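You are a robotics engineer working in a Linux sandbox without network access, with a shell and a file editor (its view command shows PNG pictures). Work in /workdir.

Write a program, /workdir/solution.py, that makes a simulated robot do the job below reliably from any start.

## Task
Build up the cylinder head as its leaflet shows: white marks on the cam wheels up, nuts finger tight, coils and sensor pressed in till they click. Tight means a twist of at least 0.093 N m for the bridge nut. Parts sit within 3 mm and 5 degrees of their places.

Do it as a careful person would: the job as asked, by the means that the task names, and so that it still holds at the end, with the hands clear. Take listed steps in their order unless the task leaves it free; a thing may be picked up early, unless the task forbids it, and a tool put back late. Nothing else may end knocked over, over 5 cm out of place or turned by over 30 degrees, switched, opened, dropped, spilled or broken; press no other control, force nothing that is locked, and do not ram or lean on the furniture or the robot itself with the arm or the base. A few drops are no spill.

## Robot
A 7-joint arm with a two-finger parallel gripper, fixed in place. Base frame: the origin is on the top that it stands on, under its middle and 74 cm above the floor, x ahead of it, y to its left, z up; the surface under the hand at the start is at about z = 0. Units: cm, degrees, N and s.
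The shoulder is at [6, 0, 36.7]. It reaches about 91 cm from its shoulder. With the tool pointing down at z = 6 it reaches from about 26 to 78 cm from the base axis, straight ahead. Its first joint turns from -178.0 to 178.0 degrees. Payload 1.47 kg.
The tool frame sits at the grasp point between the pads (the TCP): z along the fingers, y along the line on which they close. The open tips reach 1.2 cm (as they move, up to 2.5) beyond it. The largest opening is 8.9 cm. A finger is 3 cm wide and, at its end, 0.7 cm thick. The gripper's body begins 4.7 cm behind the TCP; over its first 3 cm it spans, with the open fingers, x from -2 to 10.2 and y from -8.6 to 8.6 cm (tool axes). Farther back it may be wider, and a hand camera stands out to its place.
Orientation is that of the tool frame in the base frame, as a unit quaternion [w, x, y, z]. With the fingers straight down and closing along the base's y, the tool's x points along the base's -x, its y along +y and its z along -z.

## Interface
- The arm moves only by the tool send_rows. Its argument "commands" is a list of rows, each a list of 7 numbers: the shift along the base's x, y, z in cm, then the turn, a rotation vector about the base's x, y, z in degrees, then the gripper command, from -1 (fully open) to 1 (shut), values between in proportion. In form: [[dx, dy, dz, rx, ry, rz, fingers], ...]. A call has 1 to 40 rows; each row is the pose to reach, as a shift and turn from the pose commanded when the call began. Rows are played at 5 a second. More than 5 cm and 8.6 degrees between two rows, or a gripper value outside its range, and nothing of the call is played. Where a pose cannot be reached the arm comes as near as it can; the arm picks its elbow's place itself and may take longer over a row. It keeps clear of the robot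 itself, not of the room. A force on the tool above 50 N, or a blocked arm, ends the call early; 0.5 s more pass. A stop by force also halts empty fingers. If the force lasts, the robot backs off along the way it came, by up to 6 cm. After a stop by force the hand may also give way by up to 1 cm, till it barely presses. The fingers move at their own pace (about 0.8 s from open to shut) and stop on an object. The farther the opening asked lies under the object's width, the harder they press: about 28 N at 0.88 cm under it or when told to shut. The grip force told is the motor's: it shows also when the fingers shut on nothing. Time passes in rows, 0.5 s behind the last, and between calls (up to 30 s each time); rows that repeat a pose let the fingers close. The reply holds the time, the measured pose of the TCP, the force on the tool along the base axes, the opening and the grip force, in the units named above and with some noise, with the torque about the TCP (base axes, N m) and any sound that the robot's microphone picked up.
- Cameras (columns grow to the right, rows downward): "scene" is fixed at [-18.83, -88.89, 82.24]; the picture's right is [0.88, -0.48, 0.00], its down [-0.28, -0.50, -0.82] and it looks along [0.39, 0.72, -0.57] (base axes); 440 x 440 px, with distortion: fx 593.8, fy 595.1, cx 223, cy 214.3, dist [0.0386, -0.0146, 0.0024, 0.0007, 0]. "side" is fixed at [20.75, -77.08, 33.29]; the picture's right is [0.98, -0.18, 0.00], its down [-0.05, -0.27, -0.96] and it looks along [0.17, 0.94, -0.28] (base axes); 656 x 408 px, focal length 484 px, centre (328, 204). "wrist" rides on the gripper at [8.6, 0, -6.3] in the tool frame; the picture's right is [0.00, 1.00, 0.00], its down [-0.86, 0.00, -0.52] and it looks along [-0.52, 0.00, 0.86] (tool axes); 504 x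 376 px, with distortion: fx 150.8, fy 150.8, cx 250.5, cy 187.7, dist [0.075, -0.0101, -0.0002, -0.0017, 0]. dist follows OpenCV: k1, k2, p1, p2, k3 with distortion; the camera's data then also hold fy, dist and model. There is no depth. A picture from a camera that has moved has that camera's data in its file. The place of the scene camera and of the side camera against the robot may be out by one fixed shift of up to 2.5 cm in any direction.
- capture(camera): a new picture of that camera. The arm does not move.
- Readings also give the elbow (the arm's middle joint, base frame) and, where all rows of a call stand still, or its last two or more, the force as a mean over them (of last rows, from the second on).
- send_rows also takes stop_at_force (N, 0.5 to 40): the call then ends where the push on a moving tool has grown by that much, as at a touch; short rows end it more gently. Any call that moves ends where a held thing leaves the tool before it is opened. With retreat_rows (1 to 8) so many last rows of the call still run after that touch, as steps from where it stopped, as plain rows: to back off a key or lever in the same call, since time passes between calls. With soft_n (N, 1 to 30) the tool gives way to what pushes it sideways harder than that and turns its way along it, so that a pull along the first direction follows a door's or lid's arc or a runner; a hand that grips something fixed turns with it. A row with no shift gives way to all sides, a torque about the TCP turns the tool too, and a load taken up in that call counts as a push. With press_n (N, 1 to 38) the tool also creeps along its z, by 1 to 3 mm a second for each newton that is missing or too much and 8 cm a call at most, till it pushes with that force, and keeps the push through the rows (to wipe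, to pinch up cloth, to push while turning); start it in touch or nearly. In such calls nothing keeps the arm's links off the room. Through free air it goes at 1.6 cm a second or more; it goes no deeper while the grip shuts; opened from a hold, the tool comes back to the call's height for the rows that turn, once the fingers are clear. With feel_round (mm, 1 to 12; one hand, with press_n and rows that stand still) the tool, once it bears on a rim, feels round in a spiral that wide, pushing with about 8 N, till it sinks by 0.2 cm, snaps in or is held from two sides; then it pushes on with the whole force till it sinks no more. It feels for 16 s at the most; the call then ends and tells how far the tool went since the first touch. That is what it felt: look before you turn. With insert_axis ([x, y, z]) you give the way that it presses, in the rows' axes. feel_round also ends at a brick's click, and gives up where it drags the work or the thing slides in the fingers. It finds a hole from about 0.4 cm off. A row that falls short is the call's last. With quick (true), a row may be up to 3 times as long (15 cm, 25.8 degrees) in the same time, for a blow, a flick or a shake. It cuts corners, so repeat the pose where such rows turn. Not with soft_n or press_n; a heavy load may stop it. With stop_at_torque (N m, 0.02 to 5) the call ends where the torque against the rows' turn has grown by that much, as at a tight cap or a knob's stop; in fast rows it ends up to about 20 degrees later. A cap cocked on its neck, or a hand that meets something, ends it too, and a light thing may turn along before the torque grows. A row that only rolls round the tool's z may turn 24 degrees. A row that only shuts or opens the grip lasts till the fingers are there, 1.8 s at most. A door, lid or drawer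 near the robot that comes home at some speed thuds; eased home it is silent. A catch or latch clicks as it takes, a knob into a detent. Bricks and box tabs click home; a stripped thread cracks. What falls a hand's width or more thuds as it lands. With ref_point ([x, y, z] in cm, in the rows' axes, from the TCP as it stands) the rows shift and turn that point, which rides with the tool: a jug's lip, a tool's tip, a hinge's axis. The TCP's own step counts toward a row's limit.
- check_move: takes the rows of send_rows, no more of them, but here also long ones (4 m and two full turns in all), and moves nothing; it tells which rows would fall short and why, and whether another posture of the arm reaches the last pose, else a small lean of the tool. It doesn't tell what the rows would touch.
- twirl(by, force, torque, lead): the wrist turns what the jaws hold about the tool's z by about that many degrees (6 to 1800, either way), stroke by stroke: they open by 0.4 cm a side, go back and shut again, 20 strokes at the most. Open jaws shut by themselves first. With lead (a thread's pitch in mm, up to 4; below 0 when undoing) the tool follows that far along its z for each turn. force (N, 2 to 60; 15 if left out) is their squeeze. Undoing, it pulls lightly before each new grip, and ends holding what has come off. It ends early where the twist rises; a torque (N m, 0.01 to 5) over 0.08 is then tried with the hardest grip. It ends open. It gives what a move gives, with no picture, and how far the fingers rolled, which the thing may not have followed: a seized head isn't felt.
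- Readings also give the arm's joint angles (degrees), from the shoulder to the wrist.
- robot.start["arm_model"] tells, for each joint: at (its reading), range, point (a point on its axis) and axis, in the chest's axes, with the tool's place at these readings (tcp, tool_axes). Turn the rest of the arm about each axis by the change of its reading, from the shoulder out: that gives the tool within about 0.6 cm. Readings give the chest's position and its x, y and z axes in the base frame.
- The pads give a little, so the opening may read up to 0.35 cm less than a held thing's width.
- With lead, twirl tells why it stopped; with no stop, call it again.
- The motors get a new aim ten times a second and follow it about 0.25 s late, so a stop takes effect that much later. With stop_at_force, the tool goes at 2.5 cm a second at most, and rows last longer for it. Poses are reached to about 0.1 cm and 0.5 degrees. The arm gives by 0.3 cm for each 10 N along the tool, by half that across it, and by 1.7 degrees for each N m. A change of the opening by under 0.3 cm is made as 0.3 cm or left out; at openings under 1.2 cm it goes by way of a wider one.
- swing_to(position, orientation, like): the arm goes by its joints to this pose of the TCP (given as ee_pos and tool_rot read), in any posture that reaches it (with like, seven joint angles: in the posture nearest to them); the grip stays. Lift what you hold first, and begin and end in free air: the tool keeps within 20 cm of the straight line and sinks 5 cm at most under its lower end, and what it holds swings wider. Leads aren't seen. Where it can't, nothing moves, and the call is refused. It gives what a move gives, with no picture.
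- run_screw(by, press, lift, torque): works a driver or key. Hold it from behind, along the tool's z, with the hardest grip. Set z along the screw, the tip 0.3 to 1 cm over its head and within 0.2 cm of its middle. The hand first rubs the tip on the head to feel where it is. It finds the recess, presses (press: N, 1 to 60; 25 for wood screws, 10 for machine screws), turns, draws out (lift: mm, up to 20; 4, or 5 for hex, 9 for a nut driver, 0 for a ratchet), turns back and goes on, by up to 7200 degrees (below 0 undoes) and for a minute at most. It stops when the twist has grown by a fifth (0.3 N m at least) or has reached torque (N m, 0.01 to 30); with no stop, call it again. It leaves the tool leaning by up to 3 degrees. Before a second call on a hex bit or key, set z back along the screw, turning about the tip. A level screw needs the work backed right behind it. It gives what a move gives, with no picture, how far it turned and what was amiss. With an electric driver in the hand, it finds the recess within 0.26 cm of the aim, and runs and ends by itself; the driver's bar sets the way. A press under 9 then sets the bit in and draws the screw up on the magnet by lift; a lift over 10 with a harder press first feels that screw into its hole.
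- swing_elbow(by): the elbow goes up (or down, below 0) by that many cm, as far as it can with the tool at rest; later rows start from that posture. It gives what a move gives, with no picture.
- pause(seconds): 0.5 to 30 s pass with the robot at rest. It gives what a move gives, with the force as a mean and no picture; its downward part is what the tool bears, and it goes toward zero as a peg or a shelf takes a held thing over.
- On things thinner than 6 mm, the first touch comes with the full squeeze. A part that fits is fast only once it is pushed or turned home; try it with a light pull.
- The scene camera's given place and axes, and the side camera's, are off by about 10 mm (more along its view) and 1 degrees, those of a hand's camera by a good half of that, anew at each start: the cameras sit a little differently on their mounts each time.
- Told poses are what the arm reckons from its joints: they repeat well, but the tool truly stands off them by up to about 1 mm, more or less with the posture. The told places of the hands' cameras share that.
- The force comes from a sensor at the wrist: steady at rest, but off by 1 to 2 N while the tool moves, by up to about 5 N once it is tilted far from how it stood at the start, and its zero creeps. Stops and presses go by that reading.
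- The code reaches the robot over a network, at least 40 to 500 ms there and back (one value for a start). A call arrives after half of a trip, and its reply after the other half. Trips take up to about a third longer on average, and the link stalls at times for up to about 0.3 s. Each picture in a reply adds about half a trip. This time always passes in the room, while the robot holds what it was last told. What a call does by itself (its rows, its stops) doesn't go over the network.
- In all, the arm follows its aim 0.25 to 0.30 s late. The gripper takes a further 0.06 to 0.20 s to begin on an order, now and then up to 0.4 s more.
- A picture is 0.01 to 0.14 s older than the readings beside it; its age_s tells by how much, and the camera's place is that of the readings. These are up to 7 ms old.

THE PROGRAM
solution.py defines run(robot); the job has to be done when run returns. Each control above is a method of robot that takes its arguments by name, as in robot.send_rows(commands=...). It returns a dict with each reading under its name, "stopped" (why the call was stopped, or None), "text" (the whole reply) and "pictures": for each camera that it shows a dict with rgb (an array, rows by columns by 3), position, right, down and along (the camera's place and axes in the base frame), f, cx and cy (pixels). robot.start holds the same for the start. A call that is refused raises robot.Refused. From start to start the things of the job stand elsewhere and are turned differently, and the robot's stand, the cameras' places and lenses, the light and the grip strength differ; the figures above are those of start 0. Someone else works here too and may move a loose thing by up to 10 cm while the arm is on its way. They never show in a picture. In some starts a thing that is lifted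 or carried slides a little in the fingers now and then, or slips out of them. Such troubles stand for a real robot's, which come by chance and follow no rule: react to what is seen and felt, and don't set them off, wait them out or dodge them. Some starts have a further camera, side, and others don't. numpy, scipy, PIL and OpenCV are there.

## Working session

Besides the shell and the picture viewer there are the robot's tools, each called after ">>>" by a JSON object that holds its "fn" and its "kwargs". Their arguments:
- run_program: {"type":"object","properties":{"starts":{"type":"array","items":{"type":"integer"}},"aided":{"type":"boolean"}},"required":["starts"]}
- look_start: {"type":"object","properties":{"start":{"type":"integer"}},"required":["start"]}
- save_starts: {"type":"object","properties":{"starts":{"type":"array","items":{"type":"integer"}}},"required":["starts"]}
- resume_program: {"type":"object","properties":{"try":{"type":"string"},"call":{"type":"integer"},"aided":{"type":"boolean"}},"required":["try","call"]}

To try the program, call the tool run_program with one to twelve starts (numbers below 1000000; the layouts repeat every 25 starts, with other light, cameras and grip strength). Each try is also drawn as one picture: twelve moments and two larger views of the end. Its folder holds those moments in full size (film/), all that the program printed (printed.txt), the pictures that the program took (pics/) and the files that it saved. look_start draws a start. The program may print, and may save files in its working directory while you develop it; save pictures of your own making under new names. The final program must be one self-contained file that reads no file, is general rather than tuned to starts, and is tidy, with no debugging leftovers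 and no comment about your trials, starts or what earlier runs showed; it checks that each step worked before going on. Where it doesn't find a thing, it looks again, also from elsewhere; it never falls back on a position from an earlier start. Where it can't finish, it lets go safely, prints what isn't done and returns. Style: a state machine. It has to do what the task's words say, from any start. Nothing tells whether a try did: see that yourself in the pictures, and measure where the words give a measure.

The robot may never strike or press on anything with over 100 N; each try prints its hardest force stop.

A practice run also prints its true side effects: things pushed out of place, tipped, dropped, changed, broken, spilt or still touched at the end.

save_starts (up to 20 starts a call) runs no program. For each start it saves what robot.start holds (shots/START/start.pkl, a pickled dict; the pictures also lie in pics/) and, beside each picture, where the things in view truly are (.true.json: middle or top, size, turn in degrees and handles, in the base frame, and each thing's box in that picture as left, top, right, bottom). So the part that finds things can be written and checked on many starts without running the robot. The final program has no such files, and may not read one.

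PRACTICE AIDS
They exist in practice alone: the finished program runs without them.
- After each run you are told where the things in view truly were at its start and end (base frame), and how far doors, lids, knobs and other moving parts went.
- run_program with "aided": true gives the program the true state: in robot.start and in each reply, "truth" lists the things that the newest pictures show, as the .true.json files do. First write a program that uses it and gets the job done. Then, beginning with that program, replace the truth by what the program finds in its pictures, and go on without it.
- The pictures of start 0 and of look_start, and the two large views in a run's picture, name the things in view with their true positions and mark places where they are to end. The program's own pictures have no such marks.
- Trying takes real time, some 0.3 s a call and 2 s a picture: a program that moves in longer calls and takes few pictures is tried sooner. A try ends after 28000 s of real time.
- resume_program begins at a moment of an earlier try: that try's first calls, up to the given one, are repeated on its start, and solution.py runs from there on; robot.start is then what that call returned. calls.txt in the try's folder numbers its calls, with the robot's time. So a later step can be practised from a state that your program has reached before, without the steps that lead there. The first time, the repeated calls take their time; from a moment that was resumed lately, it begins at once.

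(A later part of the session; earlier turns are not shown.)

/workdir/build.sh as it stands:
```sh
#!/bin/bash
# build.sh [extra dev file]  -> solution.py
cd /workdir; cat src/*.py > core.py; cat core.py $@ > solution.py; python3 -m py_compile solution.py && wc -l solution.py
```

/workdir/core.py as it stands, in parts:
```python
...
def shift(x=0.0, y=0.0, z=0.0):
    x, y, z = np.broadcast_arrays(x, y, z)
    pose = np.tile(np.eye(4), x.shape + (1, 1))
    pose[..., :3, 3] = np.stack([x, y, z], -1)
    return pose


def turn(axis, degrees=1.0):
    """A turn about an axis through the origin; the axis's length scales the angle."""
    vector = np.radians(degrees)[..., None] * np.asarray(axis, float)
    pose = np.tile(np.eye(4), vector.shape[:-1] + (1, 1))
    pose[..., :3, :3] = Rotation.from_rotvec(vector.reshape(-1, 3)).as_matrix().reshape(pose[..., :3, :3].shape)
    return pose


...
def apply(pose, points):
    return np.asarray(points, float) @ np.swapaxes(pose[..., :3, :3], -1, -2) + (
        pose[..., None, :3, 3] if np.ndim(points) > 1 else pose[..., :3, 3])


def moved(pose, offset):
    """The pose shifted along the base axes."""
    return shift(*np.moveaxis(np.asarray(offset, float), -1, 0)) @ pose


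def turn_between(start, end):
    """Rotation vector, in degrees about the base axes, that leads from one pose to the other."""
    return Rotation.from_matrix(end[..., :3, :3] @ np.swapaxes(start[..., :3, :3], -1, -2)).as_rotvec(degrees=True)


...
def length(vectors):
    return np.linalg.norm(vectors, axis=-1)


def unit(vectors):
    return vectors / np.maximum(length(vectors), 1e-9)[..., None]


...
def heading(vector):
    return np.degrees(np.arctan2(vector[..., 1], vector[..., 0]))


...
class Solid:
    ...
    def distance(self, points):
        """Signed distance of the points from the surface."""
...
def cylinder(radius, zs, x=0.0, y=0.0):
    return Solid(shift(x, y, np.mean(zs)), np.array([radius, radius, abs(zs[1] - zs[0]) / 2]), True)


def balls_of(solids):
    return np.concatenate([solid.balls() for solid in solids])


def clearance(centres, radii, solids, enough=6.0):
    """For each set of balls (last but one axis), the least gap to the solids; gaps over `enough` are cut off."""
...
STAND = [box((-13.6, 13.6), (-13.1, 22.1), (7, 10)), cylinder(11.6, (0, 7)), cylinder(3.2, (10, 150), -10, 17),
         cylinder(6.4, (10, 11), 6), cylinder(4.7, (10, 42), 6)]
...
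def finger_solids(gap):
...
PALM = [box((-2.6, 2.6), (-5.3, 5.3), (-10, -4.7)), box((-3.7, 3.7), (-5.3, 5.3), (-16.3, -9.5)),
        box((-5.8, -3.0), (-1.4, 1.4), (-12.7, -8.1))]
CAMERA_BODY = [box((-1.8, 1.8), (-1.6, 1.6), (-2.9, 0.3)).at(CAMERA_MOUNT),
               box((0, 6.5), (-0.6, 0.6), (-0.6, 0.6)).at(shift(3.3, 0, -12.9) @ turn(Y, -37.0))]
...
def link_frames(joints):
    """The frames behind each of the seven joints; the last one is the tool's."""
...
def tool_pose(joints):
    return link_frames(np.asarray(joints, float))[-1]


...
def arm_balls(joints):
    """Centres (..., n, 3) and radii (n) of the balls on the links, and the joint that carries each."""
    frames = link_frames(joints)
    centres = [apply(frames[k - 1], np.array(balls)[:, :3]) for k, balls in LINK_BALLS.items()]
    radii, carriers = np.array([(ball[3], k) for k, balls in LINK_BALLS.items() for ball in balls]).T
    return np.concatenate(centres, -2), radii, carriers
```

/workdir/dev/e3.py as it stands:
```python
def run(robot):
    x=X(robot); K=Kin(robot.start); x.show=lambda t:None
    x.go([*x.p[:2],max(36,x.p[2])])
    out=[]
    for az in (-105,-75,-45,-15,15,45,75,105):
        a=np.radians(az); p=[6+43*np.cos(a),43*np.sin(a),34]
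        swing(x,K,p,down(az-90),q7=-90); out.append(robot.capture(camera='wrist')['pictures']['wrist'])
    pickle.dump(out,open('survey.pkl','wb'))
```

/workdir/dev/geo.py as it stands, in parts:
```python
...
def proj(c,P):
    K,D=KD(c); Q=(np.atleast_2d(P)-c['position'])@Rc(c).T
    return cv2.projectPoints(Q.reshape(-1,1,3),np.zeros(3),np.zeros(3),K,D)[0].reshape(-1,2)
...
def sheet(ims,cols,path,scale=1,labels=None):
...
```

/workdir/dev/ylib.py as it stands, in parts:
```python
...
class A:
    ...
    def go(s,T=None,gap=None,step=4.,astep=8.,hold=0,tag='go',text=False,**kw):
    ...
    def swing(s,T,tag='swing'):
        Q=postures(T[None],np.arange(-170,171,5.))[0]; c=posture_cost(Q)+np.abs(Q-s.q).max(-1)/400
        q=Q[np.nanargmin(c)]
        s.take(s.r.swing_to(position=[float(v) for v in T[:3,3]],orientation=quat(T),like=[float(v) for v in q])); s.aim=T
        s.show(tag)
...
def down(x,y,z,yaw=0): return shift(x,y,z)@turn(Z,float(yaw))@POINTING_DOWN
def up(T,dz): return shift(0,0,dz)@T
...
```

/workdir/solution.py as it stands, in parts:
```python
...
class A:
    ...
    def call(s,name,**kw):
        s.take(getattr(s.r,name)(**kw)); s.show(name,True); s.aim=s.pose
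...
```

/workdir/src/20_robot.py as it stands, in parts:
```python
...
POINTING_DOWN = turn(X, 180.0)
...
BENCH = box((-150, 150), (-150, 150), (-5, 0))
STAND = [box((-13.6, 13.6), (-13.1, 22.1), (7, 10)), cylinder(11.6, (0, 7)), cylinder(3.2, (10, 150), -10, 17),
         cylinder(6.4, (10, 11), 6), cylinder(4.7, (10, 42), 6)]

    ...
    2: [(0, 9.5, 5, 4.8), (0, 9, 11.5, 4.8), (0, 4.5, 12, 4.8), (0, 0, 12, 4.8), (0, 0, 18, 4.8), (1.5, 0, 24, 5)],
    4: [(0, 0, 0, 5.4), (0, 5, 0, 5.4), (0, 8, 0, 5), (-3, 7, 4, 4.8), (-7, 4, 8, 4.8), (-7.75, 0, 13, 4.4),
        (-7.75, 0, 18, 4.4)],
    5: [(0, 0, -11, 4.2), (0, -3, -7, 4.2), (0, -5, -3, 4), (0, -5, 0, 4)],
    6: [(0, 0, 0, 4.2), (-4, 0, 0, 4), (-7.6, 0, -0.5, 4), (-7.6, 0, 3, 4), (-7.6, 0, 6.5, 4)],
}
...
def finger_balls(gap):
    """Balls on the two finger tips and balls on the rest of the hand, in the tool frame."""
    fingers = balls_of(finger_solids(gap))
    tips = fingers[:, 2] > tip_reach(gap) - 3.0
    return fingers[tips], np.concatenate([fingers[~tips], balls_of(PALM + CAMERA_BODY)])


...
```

>>> {"fn": "run_program", "kwargs": {"starts": [0,9]}}

```text
start 0: the program ran to its end; ended at 349 s after 199 calls; force stops 0; side effects: none; picture: runs/011_start0/film.png
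truly, at the start (base frame, cm): cylinder head middle [28.0, 18.3, 6.3], turned -90.0 degrees; bucket tappet middle [42.9, 1.4, 1.3], turned 63.0 degrees; bucket tappet middle [27.8, -31.1, 1.3], turned 45.0 degrees; bucket tappet middle [21.5, -22.0, 2.3], turned 42.0 degrees; bucket tappet middle [34.5, -15.9, 1.3], turned -17.0 degrees; bucket tappet middle [33.8, -4.0, 1.3], turned -166.0 degrees; bucket tappet middle [29.0, 1.7, 1.3], turned 43.0 degrees; bucket tappet middle [22.1, -32.4, 1.3], turned -42.0 degrees; bucket tappet middle [56.7, -5.3, 1.3], turned 19.0 degrees; inlet camshaft middle [30.6, 57.1, 4.0], turned -81.0 degrees; exhaust camshaft middle [39.6, 58.6, 4.0], turned -81.0 degrees; bearing bridge middle [16.1, 50.4, 1.1], turned 133.0 degrees; bearing bridge middle [15.5, 38.2, 1.1], turned -67.0 degrees; bridge nut middle [44.3, 19.4, 0.7], turned -124.0 degrees; bridge nut middle [50.5, -16.6, 0.7], turned -129.0 degrees; bridge nut middle [51.7, -6.0, 0.7], turned -33.0 degrees
truly, at the end (base frame, cm): cylinder head middle [28.0, 18.3, 6.3], turned -90.0 degrees; bucket tappet middle [42.9, 1.4, 1.3], turned 63.0 degrees; bucket tappet middle [27.8, -31.1, 1.3], turned 45.0 degrees; bucket tappet middle [21.5, -22.0, 2.3], turned 42.0 degrees; bucket tappet middle [34.5, -15.9, 1.3], turned -17.0 degrees; bucket tappet middle [33.8, -4.0, 1.3], turned -166.0 degrees; bucket tappet middle [29.0, 1.7, 1.3], turned 43.0 degrees; bucket tappet middle [22.1, -32.4, 1.3], turned -42.0 degrees; bucket tappet middle [56.7, -5.3, 1.3], turned 19.0 degrees; inlet camshaft middle [30.6, 57.1, 4.0], turned -81.0 degrees; exhaust camshaft middle [39.6, 58.6, 4.0], turned -81.0 degrees; bearing bridge middle [16.1, 50.4, 1.1], turned 133.0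 degrees; bearing bridge middle [15.5, 38.2, 1.1], turned -67.0 degrees; bridge nut middle [44.3, 19.4, 0.7], turned -124.0 degrees; bridge nut middle [50.5, -16.6, 0.7], turned -129.0 degrees; bridge nut middle [51.7, -6.0, 0.7], turned -33.0 degrees
 6.   4. ] 5.0 None
hops False [ -9. -14.   2. 168. -17.  75.  20.] [-12.   1.  -1. -15.   6.  -3.  -7.] [ 1.5  6.   8.1 18.7  5.5  9. ] 2.9 None
direct True [-49. -27.  -2. 164. -27.  52.  65.] [-0. -0.  0.  0.  0.  0. -0.] [ 6.   5.9 15.6 19.7  5.7 10.4] 2.4 None
direct True [ -84.  -23.  -27.  166.    3.   71. -145.] [ 3. -0. -3.  0. -1. -0.  2.] [ 4.7  6.   7.5 18.5  5.5  9.8] 3.9 None
hops False [  45.  -18.   -3.  177.  133.  -47. -105.] [-34.   2.   4. -17. -47.  39.  38.] [ 2.9  2.   3.5 15.1  5.5  1.2] 4.7 None
direct True [-10. -13. -18. 161. -19.  85. 130.] [-4.  0.  4.  0.  1. -0. -1.] [ 3.   6.   7.  16.6  6.4 11.3] 3.7 None
direct True [ 16. -39. -12. 171. -35.  75.  60.] [ 0. -0.  0.  0.  0.  0.  0.] [ 6.   6.   9.3 17.6  5.7  8.3] 2.1 None
direct True [ 29.   2. -62. 141. -21.  82. -25.] [-2.  0.  2. -0.  0. -0. -0.] [ 6.   6.  18.5 17.7  6.5 16.9] 3.2 None
direct True [-25.  16.   3. 130. -10.  85. -20.] [ 0. -0. -0.  0. -0. -0.  0.] [ 6.   6.  22.3 17.6  6.4 17.6] 2.3 None
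hops False [ -76.  -51.   17.  166.   21.   57. -140.] [ 14.  14.  -9. -14.  -9.   2.  50.] [ 6.   4.6 10.4 19.5  5.5  9. ] 4.1 None
hops False [  55.  -15.  -14.  164.  144.  -73. -110.] [-34.   2.   5. -13. -49.  47.  37.] [2.6 5.6 1.7 9.2 5.6 5.5] 4.9 None
direct True [   1.  -57.  -26.  166.  -16.   69. -140.] [ 1. -1. -1.  0. -1.  0.  1.] [ 6.   4.9  6.8 18.5  5.5  9.8] 4.5 None
direct True [-56. -29.   5. 168. 152. -48. -30.] [ 3. -0. -3.  0. -1. -1.  2.] [ 2.4  3.3  1.5 15.   6.6  3. ] 3.9 None
direct True [-34.  -2. -30. 154. 163. -32.  70.] [-14.   0.  14.   0.   1.   0.  -0.] [ 5.2  6.   9.6 17.8  5.6 10.3] 4.3 None
direct True [-48. -29.  -1. 174.  -5.  34.  55.] [-0. -0.  0.  0.  0. -0. -0.] [ 6.   5.3 13.2 20.5  5.7  6.6] 2.0 None
direct True [-32. -29.  -9. 153.  31.  72. -40.] [ 1. -0. -1.  0. -0. -0.  0.] [ 6.   5.4 16.4 18.2  6.5 13.6] 1.7 None
hops False [-53. -35.  -3. 157.   1.  99. -90.] [  5.   9.  -1. -11.  -1. -11.  31.] [ 2.2  2.4  3.3 15.3  5.4 12.5] 3.3 None
direct True [-107.    9.   -6.  155. -140.  -56.  -30.] [ 4. -0. -4.  0.  0. -0. -1.] [ 6.   6.   2.  13.3  6.6 10. ] 3.9 None
direct True [-71.  -6. -16. 133.  13.  93.   0.] [ 9. -0. -9.  0. -1. -0.  1.] [ 6.   6.  18.2 17.3  5.8 17.4] 1.6 None
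direct True [ -29.  -31.   -2.  168.  -15.   43. -125.] [ 0. -0. -0.  0. -0. -0. -0.] [ 6.   3.2 14.6 20.1  5.7  9. ] 3.4 None
direct True [ 19.  -8.   4. 165. -23.  72. 110.] [-3. -1.  3.  0.  0. -0. -0.] [ 4.5  6.   9.5 18.   5.7  9.9] 3.1 None

start 9: the program ran to its end; ended at 368 s after 202 calls; force stops 0; side effects: none; picture: runs/011_start9/film.png
truly, at the start (base frame, cm): cylinder head middle [28.0, 23.3, 6.3], turned -90.0 degrees; bucket tappet middle [42.8, 14.7, 1.3], turned 60.0 degrees; bucket tappet middle [34.5, 3.9, 1.3], turned -15.0 degrees; bucket tappet middle [14.6, 9.2, 1.3], turned 163.0 degrees; bucket tappet middle [31.0, -28.3, 1.3], turned 113.0 degrees; bucket tappet middle [58.6, -1.0, 1.3], turned 81.0 degrees; bucket tappet middle [35.6, -22.1, 1.3], turned 58.0 degrees; bucket tappet middle [33.7, -4.4, 1.3], turned 73.0 degrees; bucket tappet middle [36.6, -29.9, 1.3], turned 131.0 degrees; inlet camshaft middle [19.4, 41.7, 2.3], turned -178.0 degrees; exhaust camshaft middle [49.4, 58.6, 2.8], turned -160.0 degrees; bearing bridge middle [2.5, 59.2, 1.1], turned -52.0 degrees; bearing bridge middle [22.4, 58.7, 1.1], turned -15.0 degrees; bridge nut middle [25.3, -23.6, 0.7], turned 175.0 degrees; bridge nut middle [7.9, -20.6, 0.7], turned 128.0 degrees; bridge nut middle [47.7, -24.6, 0.7], turned 151.0 degrees
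truly, at the end (base frame, cm): cylinder head middle [28.0, 23.3, 6.3], turned -90.0 degrees; bucket tappet middle [42.8, 14.7, 1.3], turned 60.0 degrees; bucket tappet middle [34.5, 3.9, 1.3], turned -15.0 degrees; bucket tappet middle [14.6, 9.2, 1.3], turned 163.0 degrees; bucket tappet middle [31.0, -28.3, 1.3], turned 113.0 degrees; bucket tappet middle [58.6, -1.0, 1.3], turned 81.0 degrees; bucket tappet middle [35.6, -22.1, 1.3], turned 58.0 degrees; bucket tappet middle [33.7, -4.4, 1.3], turned 73.0 degrees; bucket tappet middle [36.6, -29.9, 1.3], turned 131.0 degrees; inlet camshaft middle [19.4, 41.7, 2.3], turned -178.0 degrees; exhaust camshaft middle [49.4, 58.6, 2.8], turned -160.0 degrees; bearing bridge middle [2.5, 59.2, 1.1], turned -52.0 degrees; bearing bridge middle [22.4, 58.7, 1.1], turned -15.0 degrees; bridge nut middle [25.3, -23.6, 0.7], turned 175.0 degrees; bridge nut middle [7.9, -20.6, 0.7], turned 128.0 degrees; bridge nut middle [47.7, -24.6, 0.7], turned 151.0 degrees
-29.    3.  163. -159.  -44.  145.] [-2. -0.  1.  0.  1. -0. -1.] [ 4.7  5.3  3.5 15.6  6.6  4.5] 4.2 None
hops False [ -84.  -20.    1.  162. -162.  -51.   70.] [ 13.   3.   0. -12.  59.  40. -28.] [ 1.6  5.2  1.5 14.2  5.6  4.4] 4.4 None
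direct True [-96. -21.  17. 163.   3.  52.  90.] [ 2.  0. -2.  0. -1. -0.  1.] [ 6.   6.  14.8 20.   5.4  9.7] 2.9 None
direct True [ -42.  -16.   12.  164.   14.   44. -130.] [ 3.  0. -3.  0. -2. -0.  1.] [ 6.   6.  15.7 20.1  5.7  9.8] 3.7 None
direct True [ -48.   -2.  -47.  151. -155.  -43.  -25.] [-22.   0.  21.   0.   1.  -0.  -2.] [ 5.4  6.   7.6 15.9  6.5 11.5] 4.2 None
direct True [ -13.  -12.  -19.  157.  163.  -47. -150.] [ 5. -1. -4.  0. -1. -0.  2.] [ 4.8  6.   5.2 15.1  5.5  7.1] 4.3 None
direct True [ -7.  -6.  -6. 152. 134. -42.  30.] [-4.  0.  4. -0.  1.  0. -0.] [ 6.   6.  12.7 16.1  5.5 13.3] 4.4 None
direct True [-71.  -4.  13. 146. -27.  65. -35.] [ 3. -0. -3.  0.  0.  0. -0.] [ 6.   6.  21.1 19.   6.6 15.1] 1.7 None
hops False [ -76.  -57.  -10.  171.  -15.   79. -145.] [ 23.  31.   4. -31.   9.  -9.  98.] [ 2.1  2.2  2.1 17.7  5.5  8. ] 2.4 None
direct True [-25. -25.  -3. 152.  -1.  84. -10.] [ 1.  0. -1. -0. -0.  0.  0.] [ 6.   6.  12.2 18.2  6.1 13.9] 1.8 None
direct True [-61.  -5.  -4. 151.  11.  80. -65.] [ 8. -0. -8.  0. -1. -0.  0.] [ 6.   6.  12.5 17.1  5.9 14.2] 2.5 None
hops False [-85. -49.  -4. 172. -15.  45.  60.] [ 15.  13.  -1. -16.   4.   7. -20.] [ 6.   5.5 12.5 20.   5.7  7.7] 3.4 None
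direct True [-117.   -2.   78.  140.    4.   69. -100.] [ 11.   0. -11.   0.  -0.  -0.   0.] [ 6.   6.  13.1 18.6  5.5  9.2] 3.8 None
hops False [-76. -58.   9. 173.  12.  66. 140.] [ 24.  32.  -8. -32.  -9.  -1. -93.] [ 6.   3.9  6.1 18.8  6.5  6.6] 2.3 None
direct True [-17. -28.  -3. 173.   1.  41.  15.] [-0.  0.  0. -0.  0. -0. -0.] [ 6.   3.7 13.8 21.1  5.5  7. ] 1.9 None
hops False [-37.  -4.  68. 164. 140. -58.  75.] [ -1.  -2. -26. -12. -50.  42. -23.] [ 0.6  6.   3.  12.8  5.5  0.6] 4.3 None
direct True [ -74.   10.    5.  149. -120.  -58.    5.] [ 6. -0. -6.  0.  1. -1. -1.] [ 6.   6.  11.4 12.9  5.7 13.9] 3.8 None
direct True [-128.  -17.    7.  171.   40.   76.  -80.] [ 5.  0. -5.  0. -1. -1.  1.] [ 5.5  5.4  6.9 17.9  5.5  5.8] 2.7 None
direct True [-132.   22.    7.  138. -130.  -55.   10.] [ 5. -0. -6.  1.  2. -1. -2.] [ 6.   6.  15.1 13.6  5.6 16.8] 3.9 None
hops False [-60. -36.   6. 173. 166. -34. 135.] [  6.   9.  -3. -16. -58.  33. -45.] [ 0.7  0.4  1.  17.5  6.4  0.5] 4.7 None
```

```bash
cd /workdir; head -c 2500 runs/011_start0/printed.txt; echo; cat runs/011_*/printed.txt | grep -a 'hops\|False' | tr -s ' ' | cut -c1-170; cat runs/011_*/printed.txt | grep -a -c direct
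```

```text
{'stopped': None, 'text': "would fall short: row 1 (row 1: the arm would meet the robot's body; short by 5.4 cm and 0.0 degrees; no clear posture reaches the last pose from here; it does with the tool turned by [-21.0, 21.0, 0.0] degrees about the base axes)", 'would fall short': "row 1 (row 1: the arm would meet the robot's body; short by 5.4 cm and 0.0 degrees; no clear posture reaches the last pose from here; it does with the tool turned by [-21.0, 21.0, 0.0] degrees about the base axes)", 'pictures': {}}
would fall short: row 1 (row 1: the arm would meet the robot's body; short by 2.3 cm and 0.0 degrees; no clear posture reaches the last pose from here; it does with the tool turned by [-11.0, 11.0, 0.0] degrees about the base axes)
direct True [  -7.  -32.  -41.  156.  -18.   57. -155.] [-0.  0. -0. -0.  0.  0. -0.] [ 6.   6.  13.3 20.   5.4 12.8] 4.0 None
direct True [-144.   -6.   57.  156. -165.  -31. -110.] [ 7.  1. -6.  0. -2.  0.  2.] [ 3.6  6.   2.7 18.   5.6  2.2] 4.4 None
direct True [-64. -36.  -5. 167. -38.  52. 100.] [-0. -0. -0.  0.  0. -0. -1.] [ 6.   2.8 14.5 19.9  5.5  9.5] 2.9 None
direct True [-28. -19.   1. 157. 132. -49.  65.] [-0. -0. -0.  0. -0.  0. -0.] [ 6.   6.   8.7 14.7  5.7 11. ] 3.5 None
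direct True [-33. -25.  -6. 168.  -0.  39. -85.] [ 2. -0. -3. -0. -2.  0.  1.] [ 6.   6.  15.6 20.6  5.5  9. ] 2.6 None
direct True [ -31.  -29.  -42.  157.  155.  -48. -115.] [ 4. -2. -2.  0. -3. -1.  4.] [ 6.   6.   6.6 14.9  5.7  8. ] 4.4 None
hops False [-75. -64.  23. 169.  35.  79. -35.] [ 19.  36. -14. -29. -23.  -9.  23.] [ 6.   5.1  6.3 17.7  6.6  6.7] 1.5 None
direct True [-73. -36.  -1. 164.  44.  86.  15.] [ 2. -1. -2.  0. -1. -1.  1.] [ 6.   4.5  8.7 17.8  5.5  8.7] 1.7 None
direct True [  -8.  -52.  -38.  165.  -37.   64. -105.] [-0.  0.  0.  0.  0. -0. -0.] [ 6.   3.3 12.7 18.9  5.5 10. ] 3.0 None
direct True [-78. -20.   8. 163.   9.  65.  40.] [ 2.  0. -2. -0. -1.  0.  1.] [ 5.9  6.  12.7 18.9  5.5 10.5] 1.9 None
hops False [ -77.  -33.  -11.  156.  -14.   69. -160.] [ 12.   8.   3. -11.   5.  -1.  55.] [ 6.   5.1  9.4 19.2  5.5 12.8] 5.1 None
hops False [-75. -59.  22. 165.  16.  73. -95.] [ 11.  17.  -8. -13.  -6.  -3.  33.] [ 6.   4.4  7.6 18.3  5.4  8.7] 3.4 None
direct True [-60. -32.   0. 154. -14.  94. 140.] [-0.  0.  0. -0.  0. -0. -0.] [ 6.   4.4  7.4 15.7  6.5 13.4] 3.7 None
hops False [-75. -54.  31. 171. -16.  65. -85.] [ 11.  15. -11. -15.   5.   0.  29.] [ 6.   5.1  8.9 19.   5.5  5.5] 3.2 None
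direct True [-5
hops False [-75. -64. 23. 169. 35. 79. -35.] [ 19. 36. -14. -29. -23. -9. 23.] [ 6. 5.1 6.3 17.7 6.6 6.7] 1.5 None
hops False [ -77. -33. -11. 156. -14. 69. -160.] [ 12. 8. 3. -11. 5. -1. 55.] [ 6. 5.1 9.4 19.2 5.5 12.8] 5.1 None
hops False [-75. -59. 22. 165. 16. 73. -95.] [ 11. 17. -8. -13. -6. -3. 33.] [ 6. 4.4 7.6 18.3 5.4 8.7] 3.4 None
hops False [-75. -54. 31. 171. -16. 65. -85.] [ 11. 15. -11. -15. 5. 0. 29.] [ 6. 5.1 8.9 19. 5.5 5.5] 3.2 None
hops False [ -9. -14. 2. 168. -17. 75. 20.] [-12. 1. -1. -15. 6. -3. -7.] [ 1.5 6. 8.1 18.7 5.5 9. ] 2.9 None
hops False [ 45. -18. -3. 177. 133. -47. -105.] [-34. 2. 4. -17. -47. 39. 38.] [ 2.9 2. 3.5 15.1 5.5 1.2] 4.7 None
hops False [ -76. -51. 17. 166. 21. 57. -140.] [ 14. 14. -9. -14. -9. 2. 50.] [ 6. 4.6 10.4 19.5 5.5 9. ] 4.1 None
hops False [ 55. -15. -14. 164. 144. -73. -110.] [-34. 2. 5. -13. -49. 47. 37.] [2.6 5.6 1.7 9.2 5.6 5.5] 4.9 None
hops False [-53. -35. -3. 157. 1. 99. -90.] [ 5. 9. -1. -11. -1. -11. 31.] [ 2.2 2.4 3.3 15.3 5.4 12.5] 3.3 None
hops False [-80. -39. -4. 172. 3. 72. 70.] [ 12. 10. 1. -16. -1. -2. -24.] [ 4. 5. 7. 18. 5.6 7.3] 3.5 None
hops False [-67. -47. 21. 163. 10. 67. 140.] [ 8. 13. -8. -13. -3. -1. -47.] [ 6. 2.2 8.5 18.7 6.5 9.4] 4.4 None
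hops False [-68. -38. -1. 165. 2. 58. 25.] [ 8. 9. 0. -14. -1. 2. -8.] [ 6. 3. 13.8 19.9 5.4 10. ] 3.0 None
hops False [ -69. -27. -34. 151. -5. 75. -160.] [ 7. 6. 13. -9. 2. -4. 54.] [ 6. 4.9 10.2 18.6 5.5 14.5] 4.7 None
hops False [ -84. -20. 1. 162. -162. -51. 70.] [ 13. 3. 0. -12. 59. 40. -28.] [ 1.6 5.2 1.5 14.2 5.6 4.4] 4.4 None
hops False [ -76. -57. -10. 171. -15. 79. -145.] [ 23. 31. 4. -31. 9. -9. 98.] [ 2.1 2.2 2.1 17.7 5.5 8. ] 2.4 None
hops False [-85. -49. -4. 172. -15. 45. 60.] [ 15. 13. -1. -16. 4. 7. -20.] [ 6. 5.5 12.5 20. 5.7 7.7] 3.4 None
hops False [-76. -58. 9. 173. 12. 66. 140.] [ 24. 32. -8. -32. -9. -1. -93.] [ 6. 3.9 6.1 18.8 6.5 6.6] 2.3 None
hops False [-37. -4. 68. 164. 140. -58. 75.] [ -1. -2. -26. -12. -50. 42. -23.] [ 0.6 6. 3. 12.8 5.5 0.6] 4.3 None
hops False [-60. -36. 6. 173. 166. -34. 135.] [ 6. 9. -3. -16. -58. 33. -45.] [ 0.7 0.4 1. 17.5 6.4 0.5] 4.7 None
61
```

```bash
cd /workdir && cat > dev/f6.py <<'E'
import re
def run(robot):
    a=A(robot); a.v=False; a.go(gap=4.0); rng=np.random.default_rng(int(abs(robot.start['ee_pos'][0])*100))
    a.go(up(a.aim,10)); out=[]
    hb=np.concatenate(finger_balls(4.0))
    for kind in range(4):
      az=[0,-70,-60,-30][kind]
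      a.swing(turn(Z,float(az))@down(45,0,30,0))
      n=0; t0=time.time()
      while n<60:
        th=rng.uniform(0,2*np.pi)
        if kind==0: p=[14,rng.uniform(-10,18),rng.uniform(3,5)]; d=-X
        if kind==1: p=[rng.uniform(0,12),-13,rng.uniform(3,5)]; d=Y
        if kind==2: p=[rng.uniform(0,12),-13,8]; d=-Z
        if kind==3: b=np.radians(rng.uniform(-60,0)); d=-np.array([np.cos(b),np.sin(b),0]); p=np.array([6,0,rng.uniform(14,22)])-5*d
        out_=unit((np.array(p)-[6,0,0])*[1,1,0]) if kind==2 else -d
        T=shift(*p)@turn(np.cross(Z,out_),rng.uniform(35,75))@turn([np.cos(th),np.sin(th),0],rng.uniform(0,12))@turn(Z,heading(out_)+rng.uniform(-130,130))@POINTING_DOWN
        S=moved(T,-d*20)
        rows=[[*map(float,P[:3,3]-a.aim[:3,3]),*map(float,turn_between(a.aim,P)),a.g] for P in (S,T)]
        try: r=robot.check_move(commands=rows)
        except robot.Refused as e: print(e); n+=1; continue
        out.append((kind,T,d,r['text'])); n+=1
      print(kind,time.time()-t0,out[-1][3])
    pickle.dump(out,open('checks.pkl','wb'))
E
./build.sh dev/ylib.py dev/f6.py
```

```text
380 solution.py
```

>>> {"fn": "run_program", "kwargs": {"starts": [0]}}

```text
start 0: the program ran to its end; ended at 68 s after 246 calls; force stops 0; side effects: none; picture: runs/012_start0/film.png
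truly, at the start (base frame, cm): cylinder head middle [28.0, 18.3, 6.3], turned -90.0 degrees; bucket tappet middle [42.9, 1.4, 1.3], turned 63.0 degrees; bucket tappet middle [27.8, -31.1, 1.3], turned 45.0 degrees; bucket tappet middle [21.5, -22.0, 2.3], turned 42.0 degrees; bucket tappet middle [34.5, -15.9, 1.3], turned -17.0 degrees; bucket tappet middle [33.8, -4.0, 1.3], turned -166.0 degrees; bucket tappet middle [29.0, 1.7, 1.3], turned 43.0 degrees; bucket tappet middle [22.1, -32.4, 1.3], turned -42.0 degrees; bucket tappet middle [56.7, -5.3, 1.3], turned 19.0 degrees; inlet camshaft middle [30.6, 57.1, 4.0], turned -81.0 degrees; exhaust camshaft middle [39.6, 58.6, 4.0], turned -81.0 degrees; bearing bridge middle [16.1, 50.4, 1.1], turned 133.0 degrees; bearing bridge middle [15.5, 38.2, 1.1], turned -67.0 degrees; bridge nut middle [44.3, 19.4, 0.7], turned -124.0 degrees; bridge nut middle [50.5, -16.6, 0.7], turned -129.0 degrees; bridge nut middle [51.7, -6.0, 0.7], turned -33.0 degrees
truly, at the end (base frame, cm): cylinder head middle [28.0, 18.3, 6.3], turned -90.0 degrees; bucket tappet middle [42.9, 1.4, 1.3], turned 63.0 degrees; bucket tappet middle [27.8, -31.1, 1.3], turned 45.0 degrees; bucket tappet middle [21.5, -22.0, 2.3], turned 42.0 degrees; bucket tappet middle [34.5, -15.9, 1.3], turned -17.0 degrees; bucket tappet middle [33.8, -4.0, 1.3], turned -166.0 degrees; bucket tappet middle [29.0, 1.7, 1.3], turned 43.0 degrees; bucket tappet middle [22.1, -32.4, 1.3], turned -42.0 degrees; bucket tappet middle [56.7, -5.3, 1.3], turned 19.0 degrees; inlet camshaft middle [30.6, 57.1, 4.0], turned -81.0 degrees; exhaust camshaft middle [39.6, 58.6, 4.0], turned -81.0 degrees; bearing bridge middle [16.1, 50.4, 1.1], turned 133.0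 degrees; bearing bridge middle [15.5, 38.2, 1.1], turned -67.0 degrees; bridge nut middle [44.3, 19.4, 0.7], turned -124.0 degrees; bridge nut middle [50.5, -16.6, 0.7], turned -129.0 degrees; bridge nut middle [51.7, -6.0, 0.7], turned -33.0 degrees
0 25.821049690246582 would fall short: row 2 (row 2: the arm would meet the robot's body; short by 2.5 cm and 0.0 degrees; no clear posture reaches the last pose from here)
1 26.263863801956177 would fall short: row 2 (row 2: the arm would meet the robot's body; short by 1.2 cm and 0.0 degrees; no clear posture reaches the last pose from here)
2 28.029943704605103 would fall short: row 2 (row 2: the arm would meet the robot's body; short by 5.1 cm and 0.0 degrees; no clear posture reaches the last pose from here)
3 27.50645875930786 would fall short: row 2 (row 2: the arm would meet the robot's body; short by 5.3 cm and 0.0 degrees; no clear posture reaches the last pose from here)
```

```bash
cd /workdir; cat > /tmp/a.py <<'E'
import sys; sys.path.insert(0,'.')
from core import *
import pickle,re,collections
out=pickle.load(open('runs/012_start0/checks.pkl','rb'))
parts={'tips':finger_balls(4.0)[0],'fing':balls_of(finger_solids(4.0)),'palm':balls_of(PALM[:2]),'box':balls_of(PALM[2:]),'cam':balls_of(CAMERA_BODY)}
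print(collections.Counter(re.sub(r'[-\d.]+','#',t)[:90] for k,T,d,t in out).most_common(8))
rows=collections.defaultdict(list)
for k,T,d,t in out:
    m=re.search(r'row 2: the arm would meet the robot.s body; short by ([\d.]+) cm and ([\d.]+)',t)
    if not m or 'row 1:' in t: continue
    P=moved(T,-d*float(m[1]))
    g={(n,j):float(clearance(apply(P,b[:,:3]),b[:,3],[s],20)) for n,b in parts.items() for j,s in enumerate(STAND)}
    n=min(g,key=g.get); rows[k,n].append(round(g[n],1))
for k in sorted(rows): print(k,sorted(rows[k]))
E
python3 /tmp/a.py
```

```text
[("would fall short: row # (row #: the arm would meet the robot's body; short by # cm and # d", 224), ('every row is in reach', 16)]
(0, ('fing', 0)) [0.4, 0.5, 0.5, 0.5, 0.5, 0.5, 0.6, 0.6, 0.6, 0.6, 0.6, 0.6, 0.7, 0.7]
(0, ('tips', 0)) [0.4, 0.5, 0.5, 0.5, 0.5, 0.5, 0.5, 0.5, 0.5, 0.5, 0.5, 0.5, 0.5, 0.6, 0.6, 0.6, 0.6, 0.6, 0.6, 0.6, 0.6, 0.6, 0.7, 0.7, 0.7, 0.7, 0.8, 0.8, 0.9, 0.9, 1.0]
(0, ('tips', 1)) [0.0, -0.0, -0.0, 0.3]
(1, ('fing', 0)) [0.2, 0.3, 0.3, 0.3, 0.3, 0.3, 0.3, 0.3, 0.3, 0.4, 0.4, 0.5, 0.5, 0.7]
(1, ('tips', 0)) [0.2, 0.2, 0.3, 0.3, 0.3, 0.3, 0.3, 0.3, 0.3, 0.3, 0.3, 0.4, 0.4, 0.4, 0.4, 0.4, 0.4, 0.4, 0.4, 0.4, 0.4, 0.4, 0.5, 0.5, 0.5, 0.5, 0.6, 0.7]
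(1, ('tips', 1)) [-0.3, -0.2, -0.1, -0.1, -0.1, -0.1, -0.1, 0.0, -0.0, 0.0, 0.1, 0.2, 0.2]
(2, ('tips', 0)) [0.1, 0.2, 0.2, 0.2, 0.2, 0.3, 0.3, 0.3, 0.3, 0.3, 0.4, 0.4, 0.4, 0.4, 0.4, 0.5, 0.5, 0.5, 0.5, 0.5, 0.5, 0.5, 0.5, 0.5, 0.5, 0.5, 0.5, 0.5, 0.5, 0.5, 0.5, 0.5, 0.5, 0.5, 0.5, 0.6, 0.6, 0.6, 0.6, 0.6, 0.6, 0.6, 0.6, 0.6, 0.6, 0.6, 0.6, 0.6, 0.6, 0.6, 0.6, 0.7, 0.7, 0.7, 0.7, 0.7, 0.7, 0.7, 0.7, 0.8]
(3, ('tips', 0)) [0.6, 0.7, 1.4, 1.4, 1.6, 1.8, 2.1, 2.4, 2.5, 2.7, 3.0, 3.4]
(3, ('tips', 4)) [1.4, 1.7, 1.9, 2.1, 2.1, 2.2, 2.2, 2.3, 2.3, 2.3, 2.4, 2.4, 2.4, 2.4, 2.5, 2.5, 2.5, 2.5, 2.5, 2.6, 2.6, 2.6, 2.7, 2.7, 2.7, 2.7, 2.7, 2.7, 2.7, 2.8, 2.8, 2.8, 2.8, 2.8, 2.8, 2.8, 2.8, 2.8, 2.8, 2.8, 2.9, 2.9, 2.9, 2.9, 2.9, 2.9, 3.0, 3.3]
```

```bash
cd /workdir && cat > /tmp/a.py <<'E'
import sys; sys.path.insert(0,'.')
from core import *
import pickle
np.set_printoptions(linewidth=200,suppress=True)
D=pickle.load(open('runs/011_start0/swings.pkl','rb'))+pickle.load(open('runs/011_start9/swings.pkl','rb'))
col=cylinder(4.7,(10,42),6); low=cylinder(4.7,(10,26),6); pole=STAND[2]
def G(q,gap=4.0):
    C,R,K=arm_balls(q); T=tool_pose(q); hb=np.concatenate(finger_balls(gap)); H=apply(T,hb[:,:3]); HR=hb[:,3]
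    def pair(A,a,B,b): return (length(A[...,:,None,:]-B[...,None,:,:])-a[:,None]-b).min((-1,-2))
    return np.array([clearance(H,HR,STAND[:1],20),clearance(H,HR,[low],20),clearance(H,HR,[col],20),clearance(C[K>=4],R[K>=4],[col],20),clearance(C[K<=2],R[K<=2],[pole],20),clearance(C[K>=4],R[K>=4],[pole],20),pair(H,HR,C[K<=2],R[K<=2]),pair(C[K>=5],R[K>=5],C[K<=2],R[K<=2])])
print('plat low col armcol upperpole forepole hand-upper wrist-upper')
ok=np.array([G(a) for q,a,o,h in D if o]); print('ok min\n',np.sort(ok,0)[:4].round(1))
for q,a,o,h in D:
    if not o: print(q.round(),G(q).round(1))
E
python3 /tmp/a.py; python3 - <<'E'
import sys; sys.path.insert(0,'/workdir/dev'); sys.path.insert(0,'/workdir')
from geo import *
from core import *
ims=[]
for s in (4,8,12,16,20,24):
    r=pickle.load(open(f'/workdir/runs/011_start9/p{s}.pkl','rb')); c=r['pictures']['scene']; q=r['q']
    im=np.ascontiguousarray(cv2.resize(c['rgb'],None,fx=1.3,fy=1.3)); C,R,K=arm_balls(q)
    for p,r,k in zip(C,R,K):
        d=(p-c['position'])@np.array(c['along']); uv=proj(c,p)[0]*1.3
        if d>5 and abs(uv).max()<3000 and k>2: cv2.circle(im,tuple(int(v) for v in uv),int(1.3*c['f']*r/d),[(255,0,0),(0,200,0),(0,0,255),(0,0,255),(255,0,255),(0,200,200)][int(k)-1],1)
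    ims.append(im[:400,:500])
sheet(ims,3,'/workdir/v/a.png')
E
```

```text
plat low col armcol upperpole forepole hand-upper wrist-upper
ok min
 [[3.5 3.  2.4 3.1 2.1 2.8 1.5 2.2]
 [3.7 3.  3.  3.3 2.3 3.2 2.3 2.5]
 [3.7 3.7 3.  3.5 2.8 3.2 2.4 2.9]
 [5.  4.4 4.4 4.1 3.5 3.5 3.2 3. ]]
[-75. -64.  23. 169.  35.  79. -35.] [15.9 13.4  9.5  5.8  2.9  5.1  6.3  6.7]
[ -77.  -33.  -11.  156.  -14.   69. -160.] [16.7 13.2 10.2 13.4  6.2  5.1  9.4 12.8]
[-75. -59.  22. 165.  16.  73. -95.] [16.4 12.6  9.7  9.2  2.7  4.4  7.6  8.7]
[-75. -54.  31. 171. -16.  65. -85.] [16.5 11.8 10.1  7.4  3.   5.1  8.9  5.5]
[ -9. -14.   2. 168. -17.  75.  20.] [4.1 1.5 1.5 8.2 8.6 9.2 8.1 9. ]
[  45.  -18.   -3.  177.  133.  -47. -105.] [8.8 3.8 2.9 2.  5.8 8.  3.5 1.2]
[ -76.  -51.   17.  166.   21.   57. -140.] [17.5 16.5 13.8  8.3  3.7  4.6 10.4  9. ]
[  55.  -15.  -14.  164.  144.  -73. -110.] [16.2  7.2  2.6  5.6  6.1  9.1  1.7  5.5]
[-53. -35.  -3. 157.   1.  99. -90.] [15.   3.2  2.2 13.1  2.8  2.4  3.3 12.5]
[-80. -39.  -4. 172.   3.  72.  70.] [6.1 4.1 4.  5.8 5.9 5.  7.  7.3]
[-67. -47.  21. 163.  10.  67. 140.] [15.1 12.4  9.3  9.9  1.6  2.2  8.5  9.4]
[-68. -38.  -1. 165.   2.  58.  25.] [12.9 15.7 14.5  9.2  3.7  3.  13.8 10. ]
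[ -69.  -27.  -34.  151.   -5.   75. -160.] [15.  14.4 11.1 15.5  6.7  4.9 10.2 14.5]
[ -84.  -20.    1.  162. -162.  -51.   70.] [ 9.3  2.7  1.6  5.2 10.2 11.   1.5  4.4]
[ -76.  -57.  -10.  171.  -15.   79. -145.] [11.5  5.9  2.1  7.1  3.4  2.2  2.1  8. ]
[-85. -49.  -4. 172. -15.  45.  60.] [17.1 16.6 13.3  6.8  6.3  5.5 12.5  7.7]
[-76. -58.   9. 173.  12.  66. 140.] [12.5  7.9  6.   5.7  3.3  3.9  6.1  6.6]
[-37.  -4.  68. 164. 140. -58.  75.] [12.4  2.1  0.6  7.  14.1  7.7  3.   0.6]
[-60. -36.   6. 173. 166. -34. 135.] [6.  1.8 0.7 0.4 3.  2.8 1.  0.5]
```

View /workdir/v/a.png

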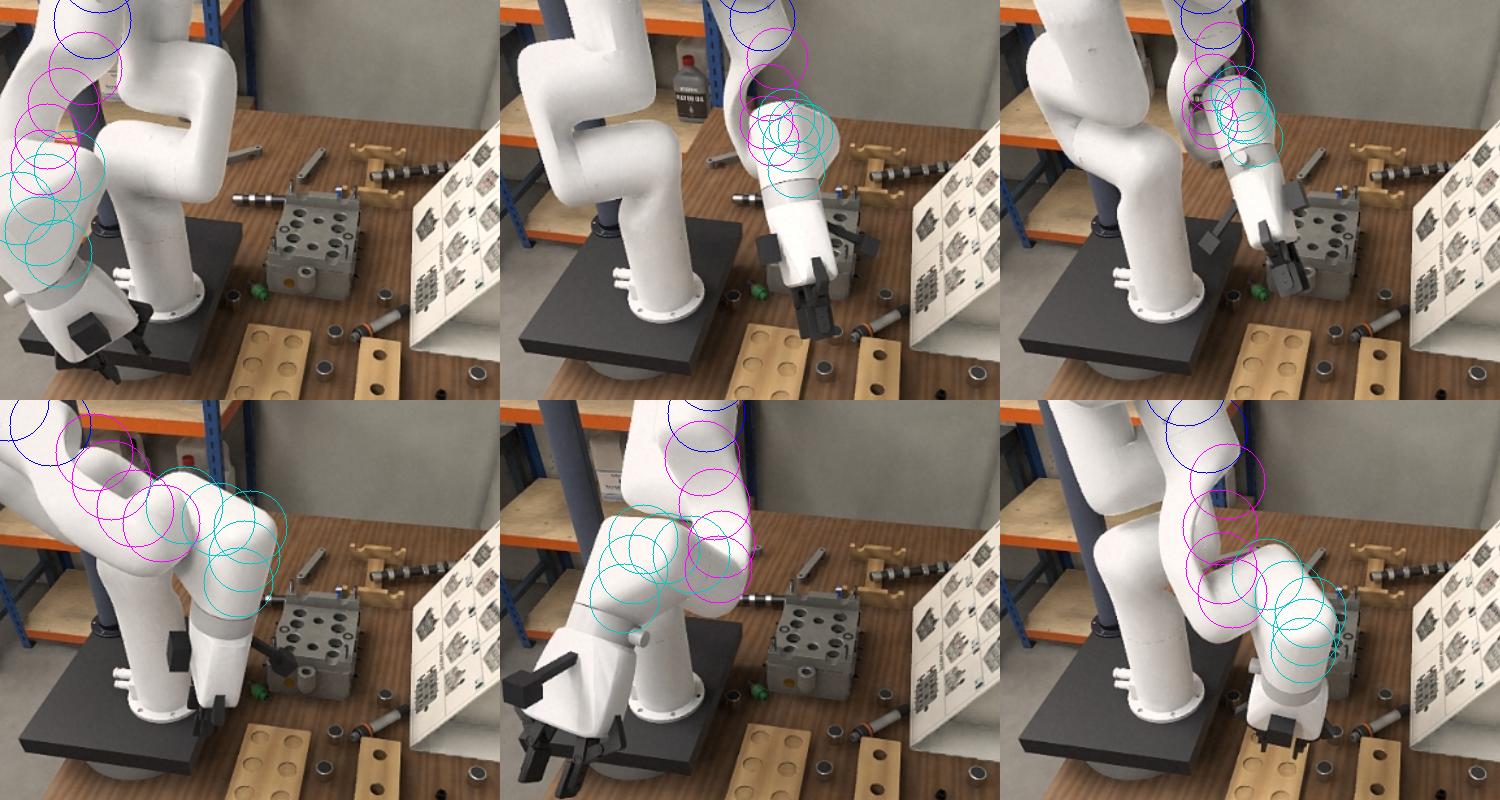

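```bash
cd /workdir && cat > /tmp/a.py <<'E'
import sys; sys.path.insert(0,'.')
from core import *
import pickle
np.set_printoptions(linewidth=200,suppress=True)
D=pickle.load(open('runs/011_start0/swings.pkl','rb'))+pickle.load(open('runs/011_start9/swings.pkl','rb'))
pole=STAND[2]
for ok in (0,1):
  rows=[]
  for q,a,o,h in D:
    if o==ok:
        q=a if o else q
        F=link_frames(q)[3]
        rows.append([*q[:4]]+[float(pole.distance(apply(F,np.array(p,float)))) for p in [(0,0,0),(0,8,0),(0,-8,0),(-7.75,8,0),(-7.75,-8,0),(-7.75,0,8)]])
  rows=np.array(rows); print(ok); print(rows[np.argsort(rows[:,4:].min(1))][:16].round(1))
E
python3 /tmp/a.py; python3 - <<'E'
import sys; sys.path.insert(0,'/workdir/dev'); sys.path.insert(0,'/workdir')
from geo import *
from core import *
ims=[]
for s in range(40):
    st=pickle.load(open(f'/workdir/shots/{s}/start.pkl','rb')); q=np.array(st['joint angles'],float)
    for n,c in st['pictures'].items():
        if n=='wrist': continue
        e=link_frames(q)[3][:3,3]; uv=proj(c,e)[0]
        if uv[1]>-20 and 0<uv[0]<440: print(s,n,uv)
E
```

```text
0
[[-76.3 -57.2  -9.5 171.4   7.6  15.4   0.4  14.2  -1.5   9.6]
 [-76.3 -58.    9.  172.6   9.3  17.2   1.4  18.3   2.8  13. ]
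 [-74.6 -58.8  21.8 164.9   9.8  17.4   2.2  19.9   5.1  14.9]
 [-76.5 -50.5  17.4 165.5  10.   17.6   2.8  20.    6.3  16.3]
 [-85.  -49.   -3.5 172.2  10.9  18.9   3.   18.9   3.5  14. ]
 [-75.  -64.4  23.  168.9  10.5  17.9   3.   20.5   5.6  14.4]
 [-67.3 -47.   21.2 163.1   7.6  14.5   3.1  17.6   7.1  16.3]
 [-80.3 -38.8  -4.  172.2  10.4  18.1   3.4  19.6   7.6  17. ]
 [-74.8 -53.9  31.3 170.5  10.5  17.6   4.   21.3   8.7  17.4]
 [-76.9 -33.2 -10.8 156.1  10.5  17.8   4.6  18.9   8.2  17.9]
 [-68.3 -37.7  -1.3 165.1   8.4  15.2   4.6  17.5   9.3  17.5]
 [-69.3 -27.2 -33.6 150.5  10.3  17.2   4.9  18.    9.   18.2]
 [-59.8 -35.8   6.2 172.5   8.2  13.3   7.5  17.5  13.   18.8]
 [-52.9 -34.9  -3.  156.9   7.8  11.9   8.7  14.9  12.6  18.5]
 [-84.5 -20.2   1.  161.9  16.4  22.7  11.6  26.4  17.3  25.1]
 [-36.7  -3.9  68.5 163.7  19.7  12.7  27.2  17.8  30.1  25.4]]
1
[[ -71.1  -36.7   -2.7  164.3    9.1   16.     4.6   18.2    9.2   17.8]
 [ -64.5  -36.    -5.2  166.6    8.2   14.4    5.6   17.2   10.6   17.9]
 [ -80.9  -23.2  -29.9  165.7   12.7   20.2    5.8   21.7   10.3   19.4]
 [ -96.7  -36.7   -5.   175.5   14.3   22.3    6.3   22.8    8.    17.8]
 [ -69.3  -29.1   -8.3  162.4   11.2   17.4    7.6   20.3   12.9   20.7]
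 [  -8.7  -52.1  -38.1  165.3   14.6    8.2   21.3   13.    25.5   21.3]
 [ -29.2  -31.5   -1.9  168.3   10.3    8.5   15.7   14.1   19.7   20.6]
 [  -5.3  -57.9  -31.6  168.7   15.7    8.5   22.8   12.2   26.2   20.3]
 [ -17.2  -28.3   -2.5  173.    12.9    8.7   19.3   14.9   23.1   21.9]
 [ -60.2  -31.2    0.6  153.9   10.    14.8    9.1   17.9   13.3   20.4]
 [-107.6  -29.     3.5  162.7   17.6   25.5    9.7   26.7   12.    21.7]
 [ -52.9  -29.9  -13.6  172.5    9.9   14.     9.9   18.7   16.1   20.6]
 [ -53.   -29.1    2.2  168.1   10.6   13.9   11.6   18.9   17.1   21.6]
 [   2.   -57.8  -27.7  165.9   18.    10.6   25.3   13.5   28.1   21.3]
 [ -48.2  -28.8   -0.5  174.4   10.6   13.1   12.4   18.8   18.3   21.5]
 [  16.1  -39.1  -11.7  170.7   19.    11.    26.9   12.5   28.    21.5]]
1 scene [194.62245508  57.68129548]
2 side [223.8241537   -4.98911692]
4 scene [ 99.12155249 167.46339552]
7 scene [228.21165098  60.4820796 ]
7 side [317.34799688  35.04074709]
8 side [262.68589157  14.59139153]
14 scene [347.26342266  21.96191337]
16 scene [176.37518094  87.9538934 ]
17 scene [52.89709488 -1.88488019]
20 scene [187.31292483  85.23363839]
20 side [266.96156308  22.99070843]
21 scene [145.73675744  -3.78744684]
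23 scene [170.79074882   7.63289836]
24 scene [198.70908288  64.49117083]
25 scene [171.94742546  55.22366304]
26 scene [176.3219455   14.73169186]
27 side [175.46046324  30.55077224]
29 scene [126.76021252  -7.06523207]
29 side [264.21493454  18.69198365]
30 scene [383.67182815 -11.23352986]
31 scene [107.87031092  15.6752514 ]
32 scene [174.84673674  65.08365161]
32 side [259.98829089  -2.05852124]
33 scene [206.57869796  60.61280035]
36 scene [163.34982036  36.89811367]
37 side [334.09673187  57.26132904]
38 scene [114.04328711  -7.59935201]
39 scene [149.89604436  -4.01501765]
```

```bash
cd /workdir && python3 - <<'E'
s=open('src/20_robot.py').read()
a=s.index("    4: [(0, 0, 0, 5.4)"); b=s.index("    6: [(0, 0, 0, 4.2)")
s=s[:a]+"""    4: [(0, 0, 0, 5.2), (0, -4, 0, 5), (0, -8, 0, 4.8), (-4, -8, 1, 4.4), (-7.75, -7, 3, 4.4), (-7.75, -3, 6, 4.4),
        (-7.75, 0, 10, 4.4), (-7.75, 0, 16, 4.4)],
    5: [(0, 0, -13, 4.2), (0, -4, -10, 4.2), (0, -7.5, -6, 4), (0, -8, 0, 4), (0, -4, 0, 4)],
"""+s[b:]
s=s.replace("cylinder(11.6, (0, 7))","cylinder(11.2, (0, 7))").replace("cylinder(6.4, (10, 11), 6), cylinder(4.7, (10, 42), 6)]","cylinder(7.0, (10, 27), 6), cylinder(6.4, (27, 42), 6)]")
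open('src/20_robot.py','w').write(s)
E
./build.sh dev/xlib.py dev/e3.py >/dev/null; cat dev/xlib.py dev/e3.py > solution.py
```

```text
(no output)
```

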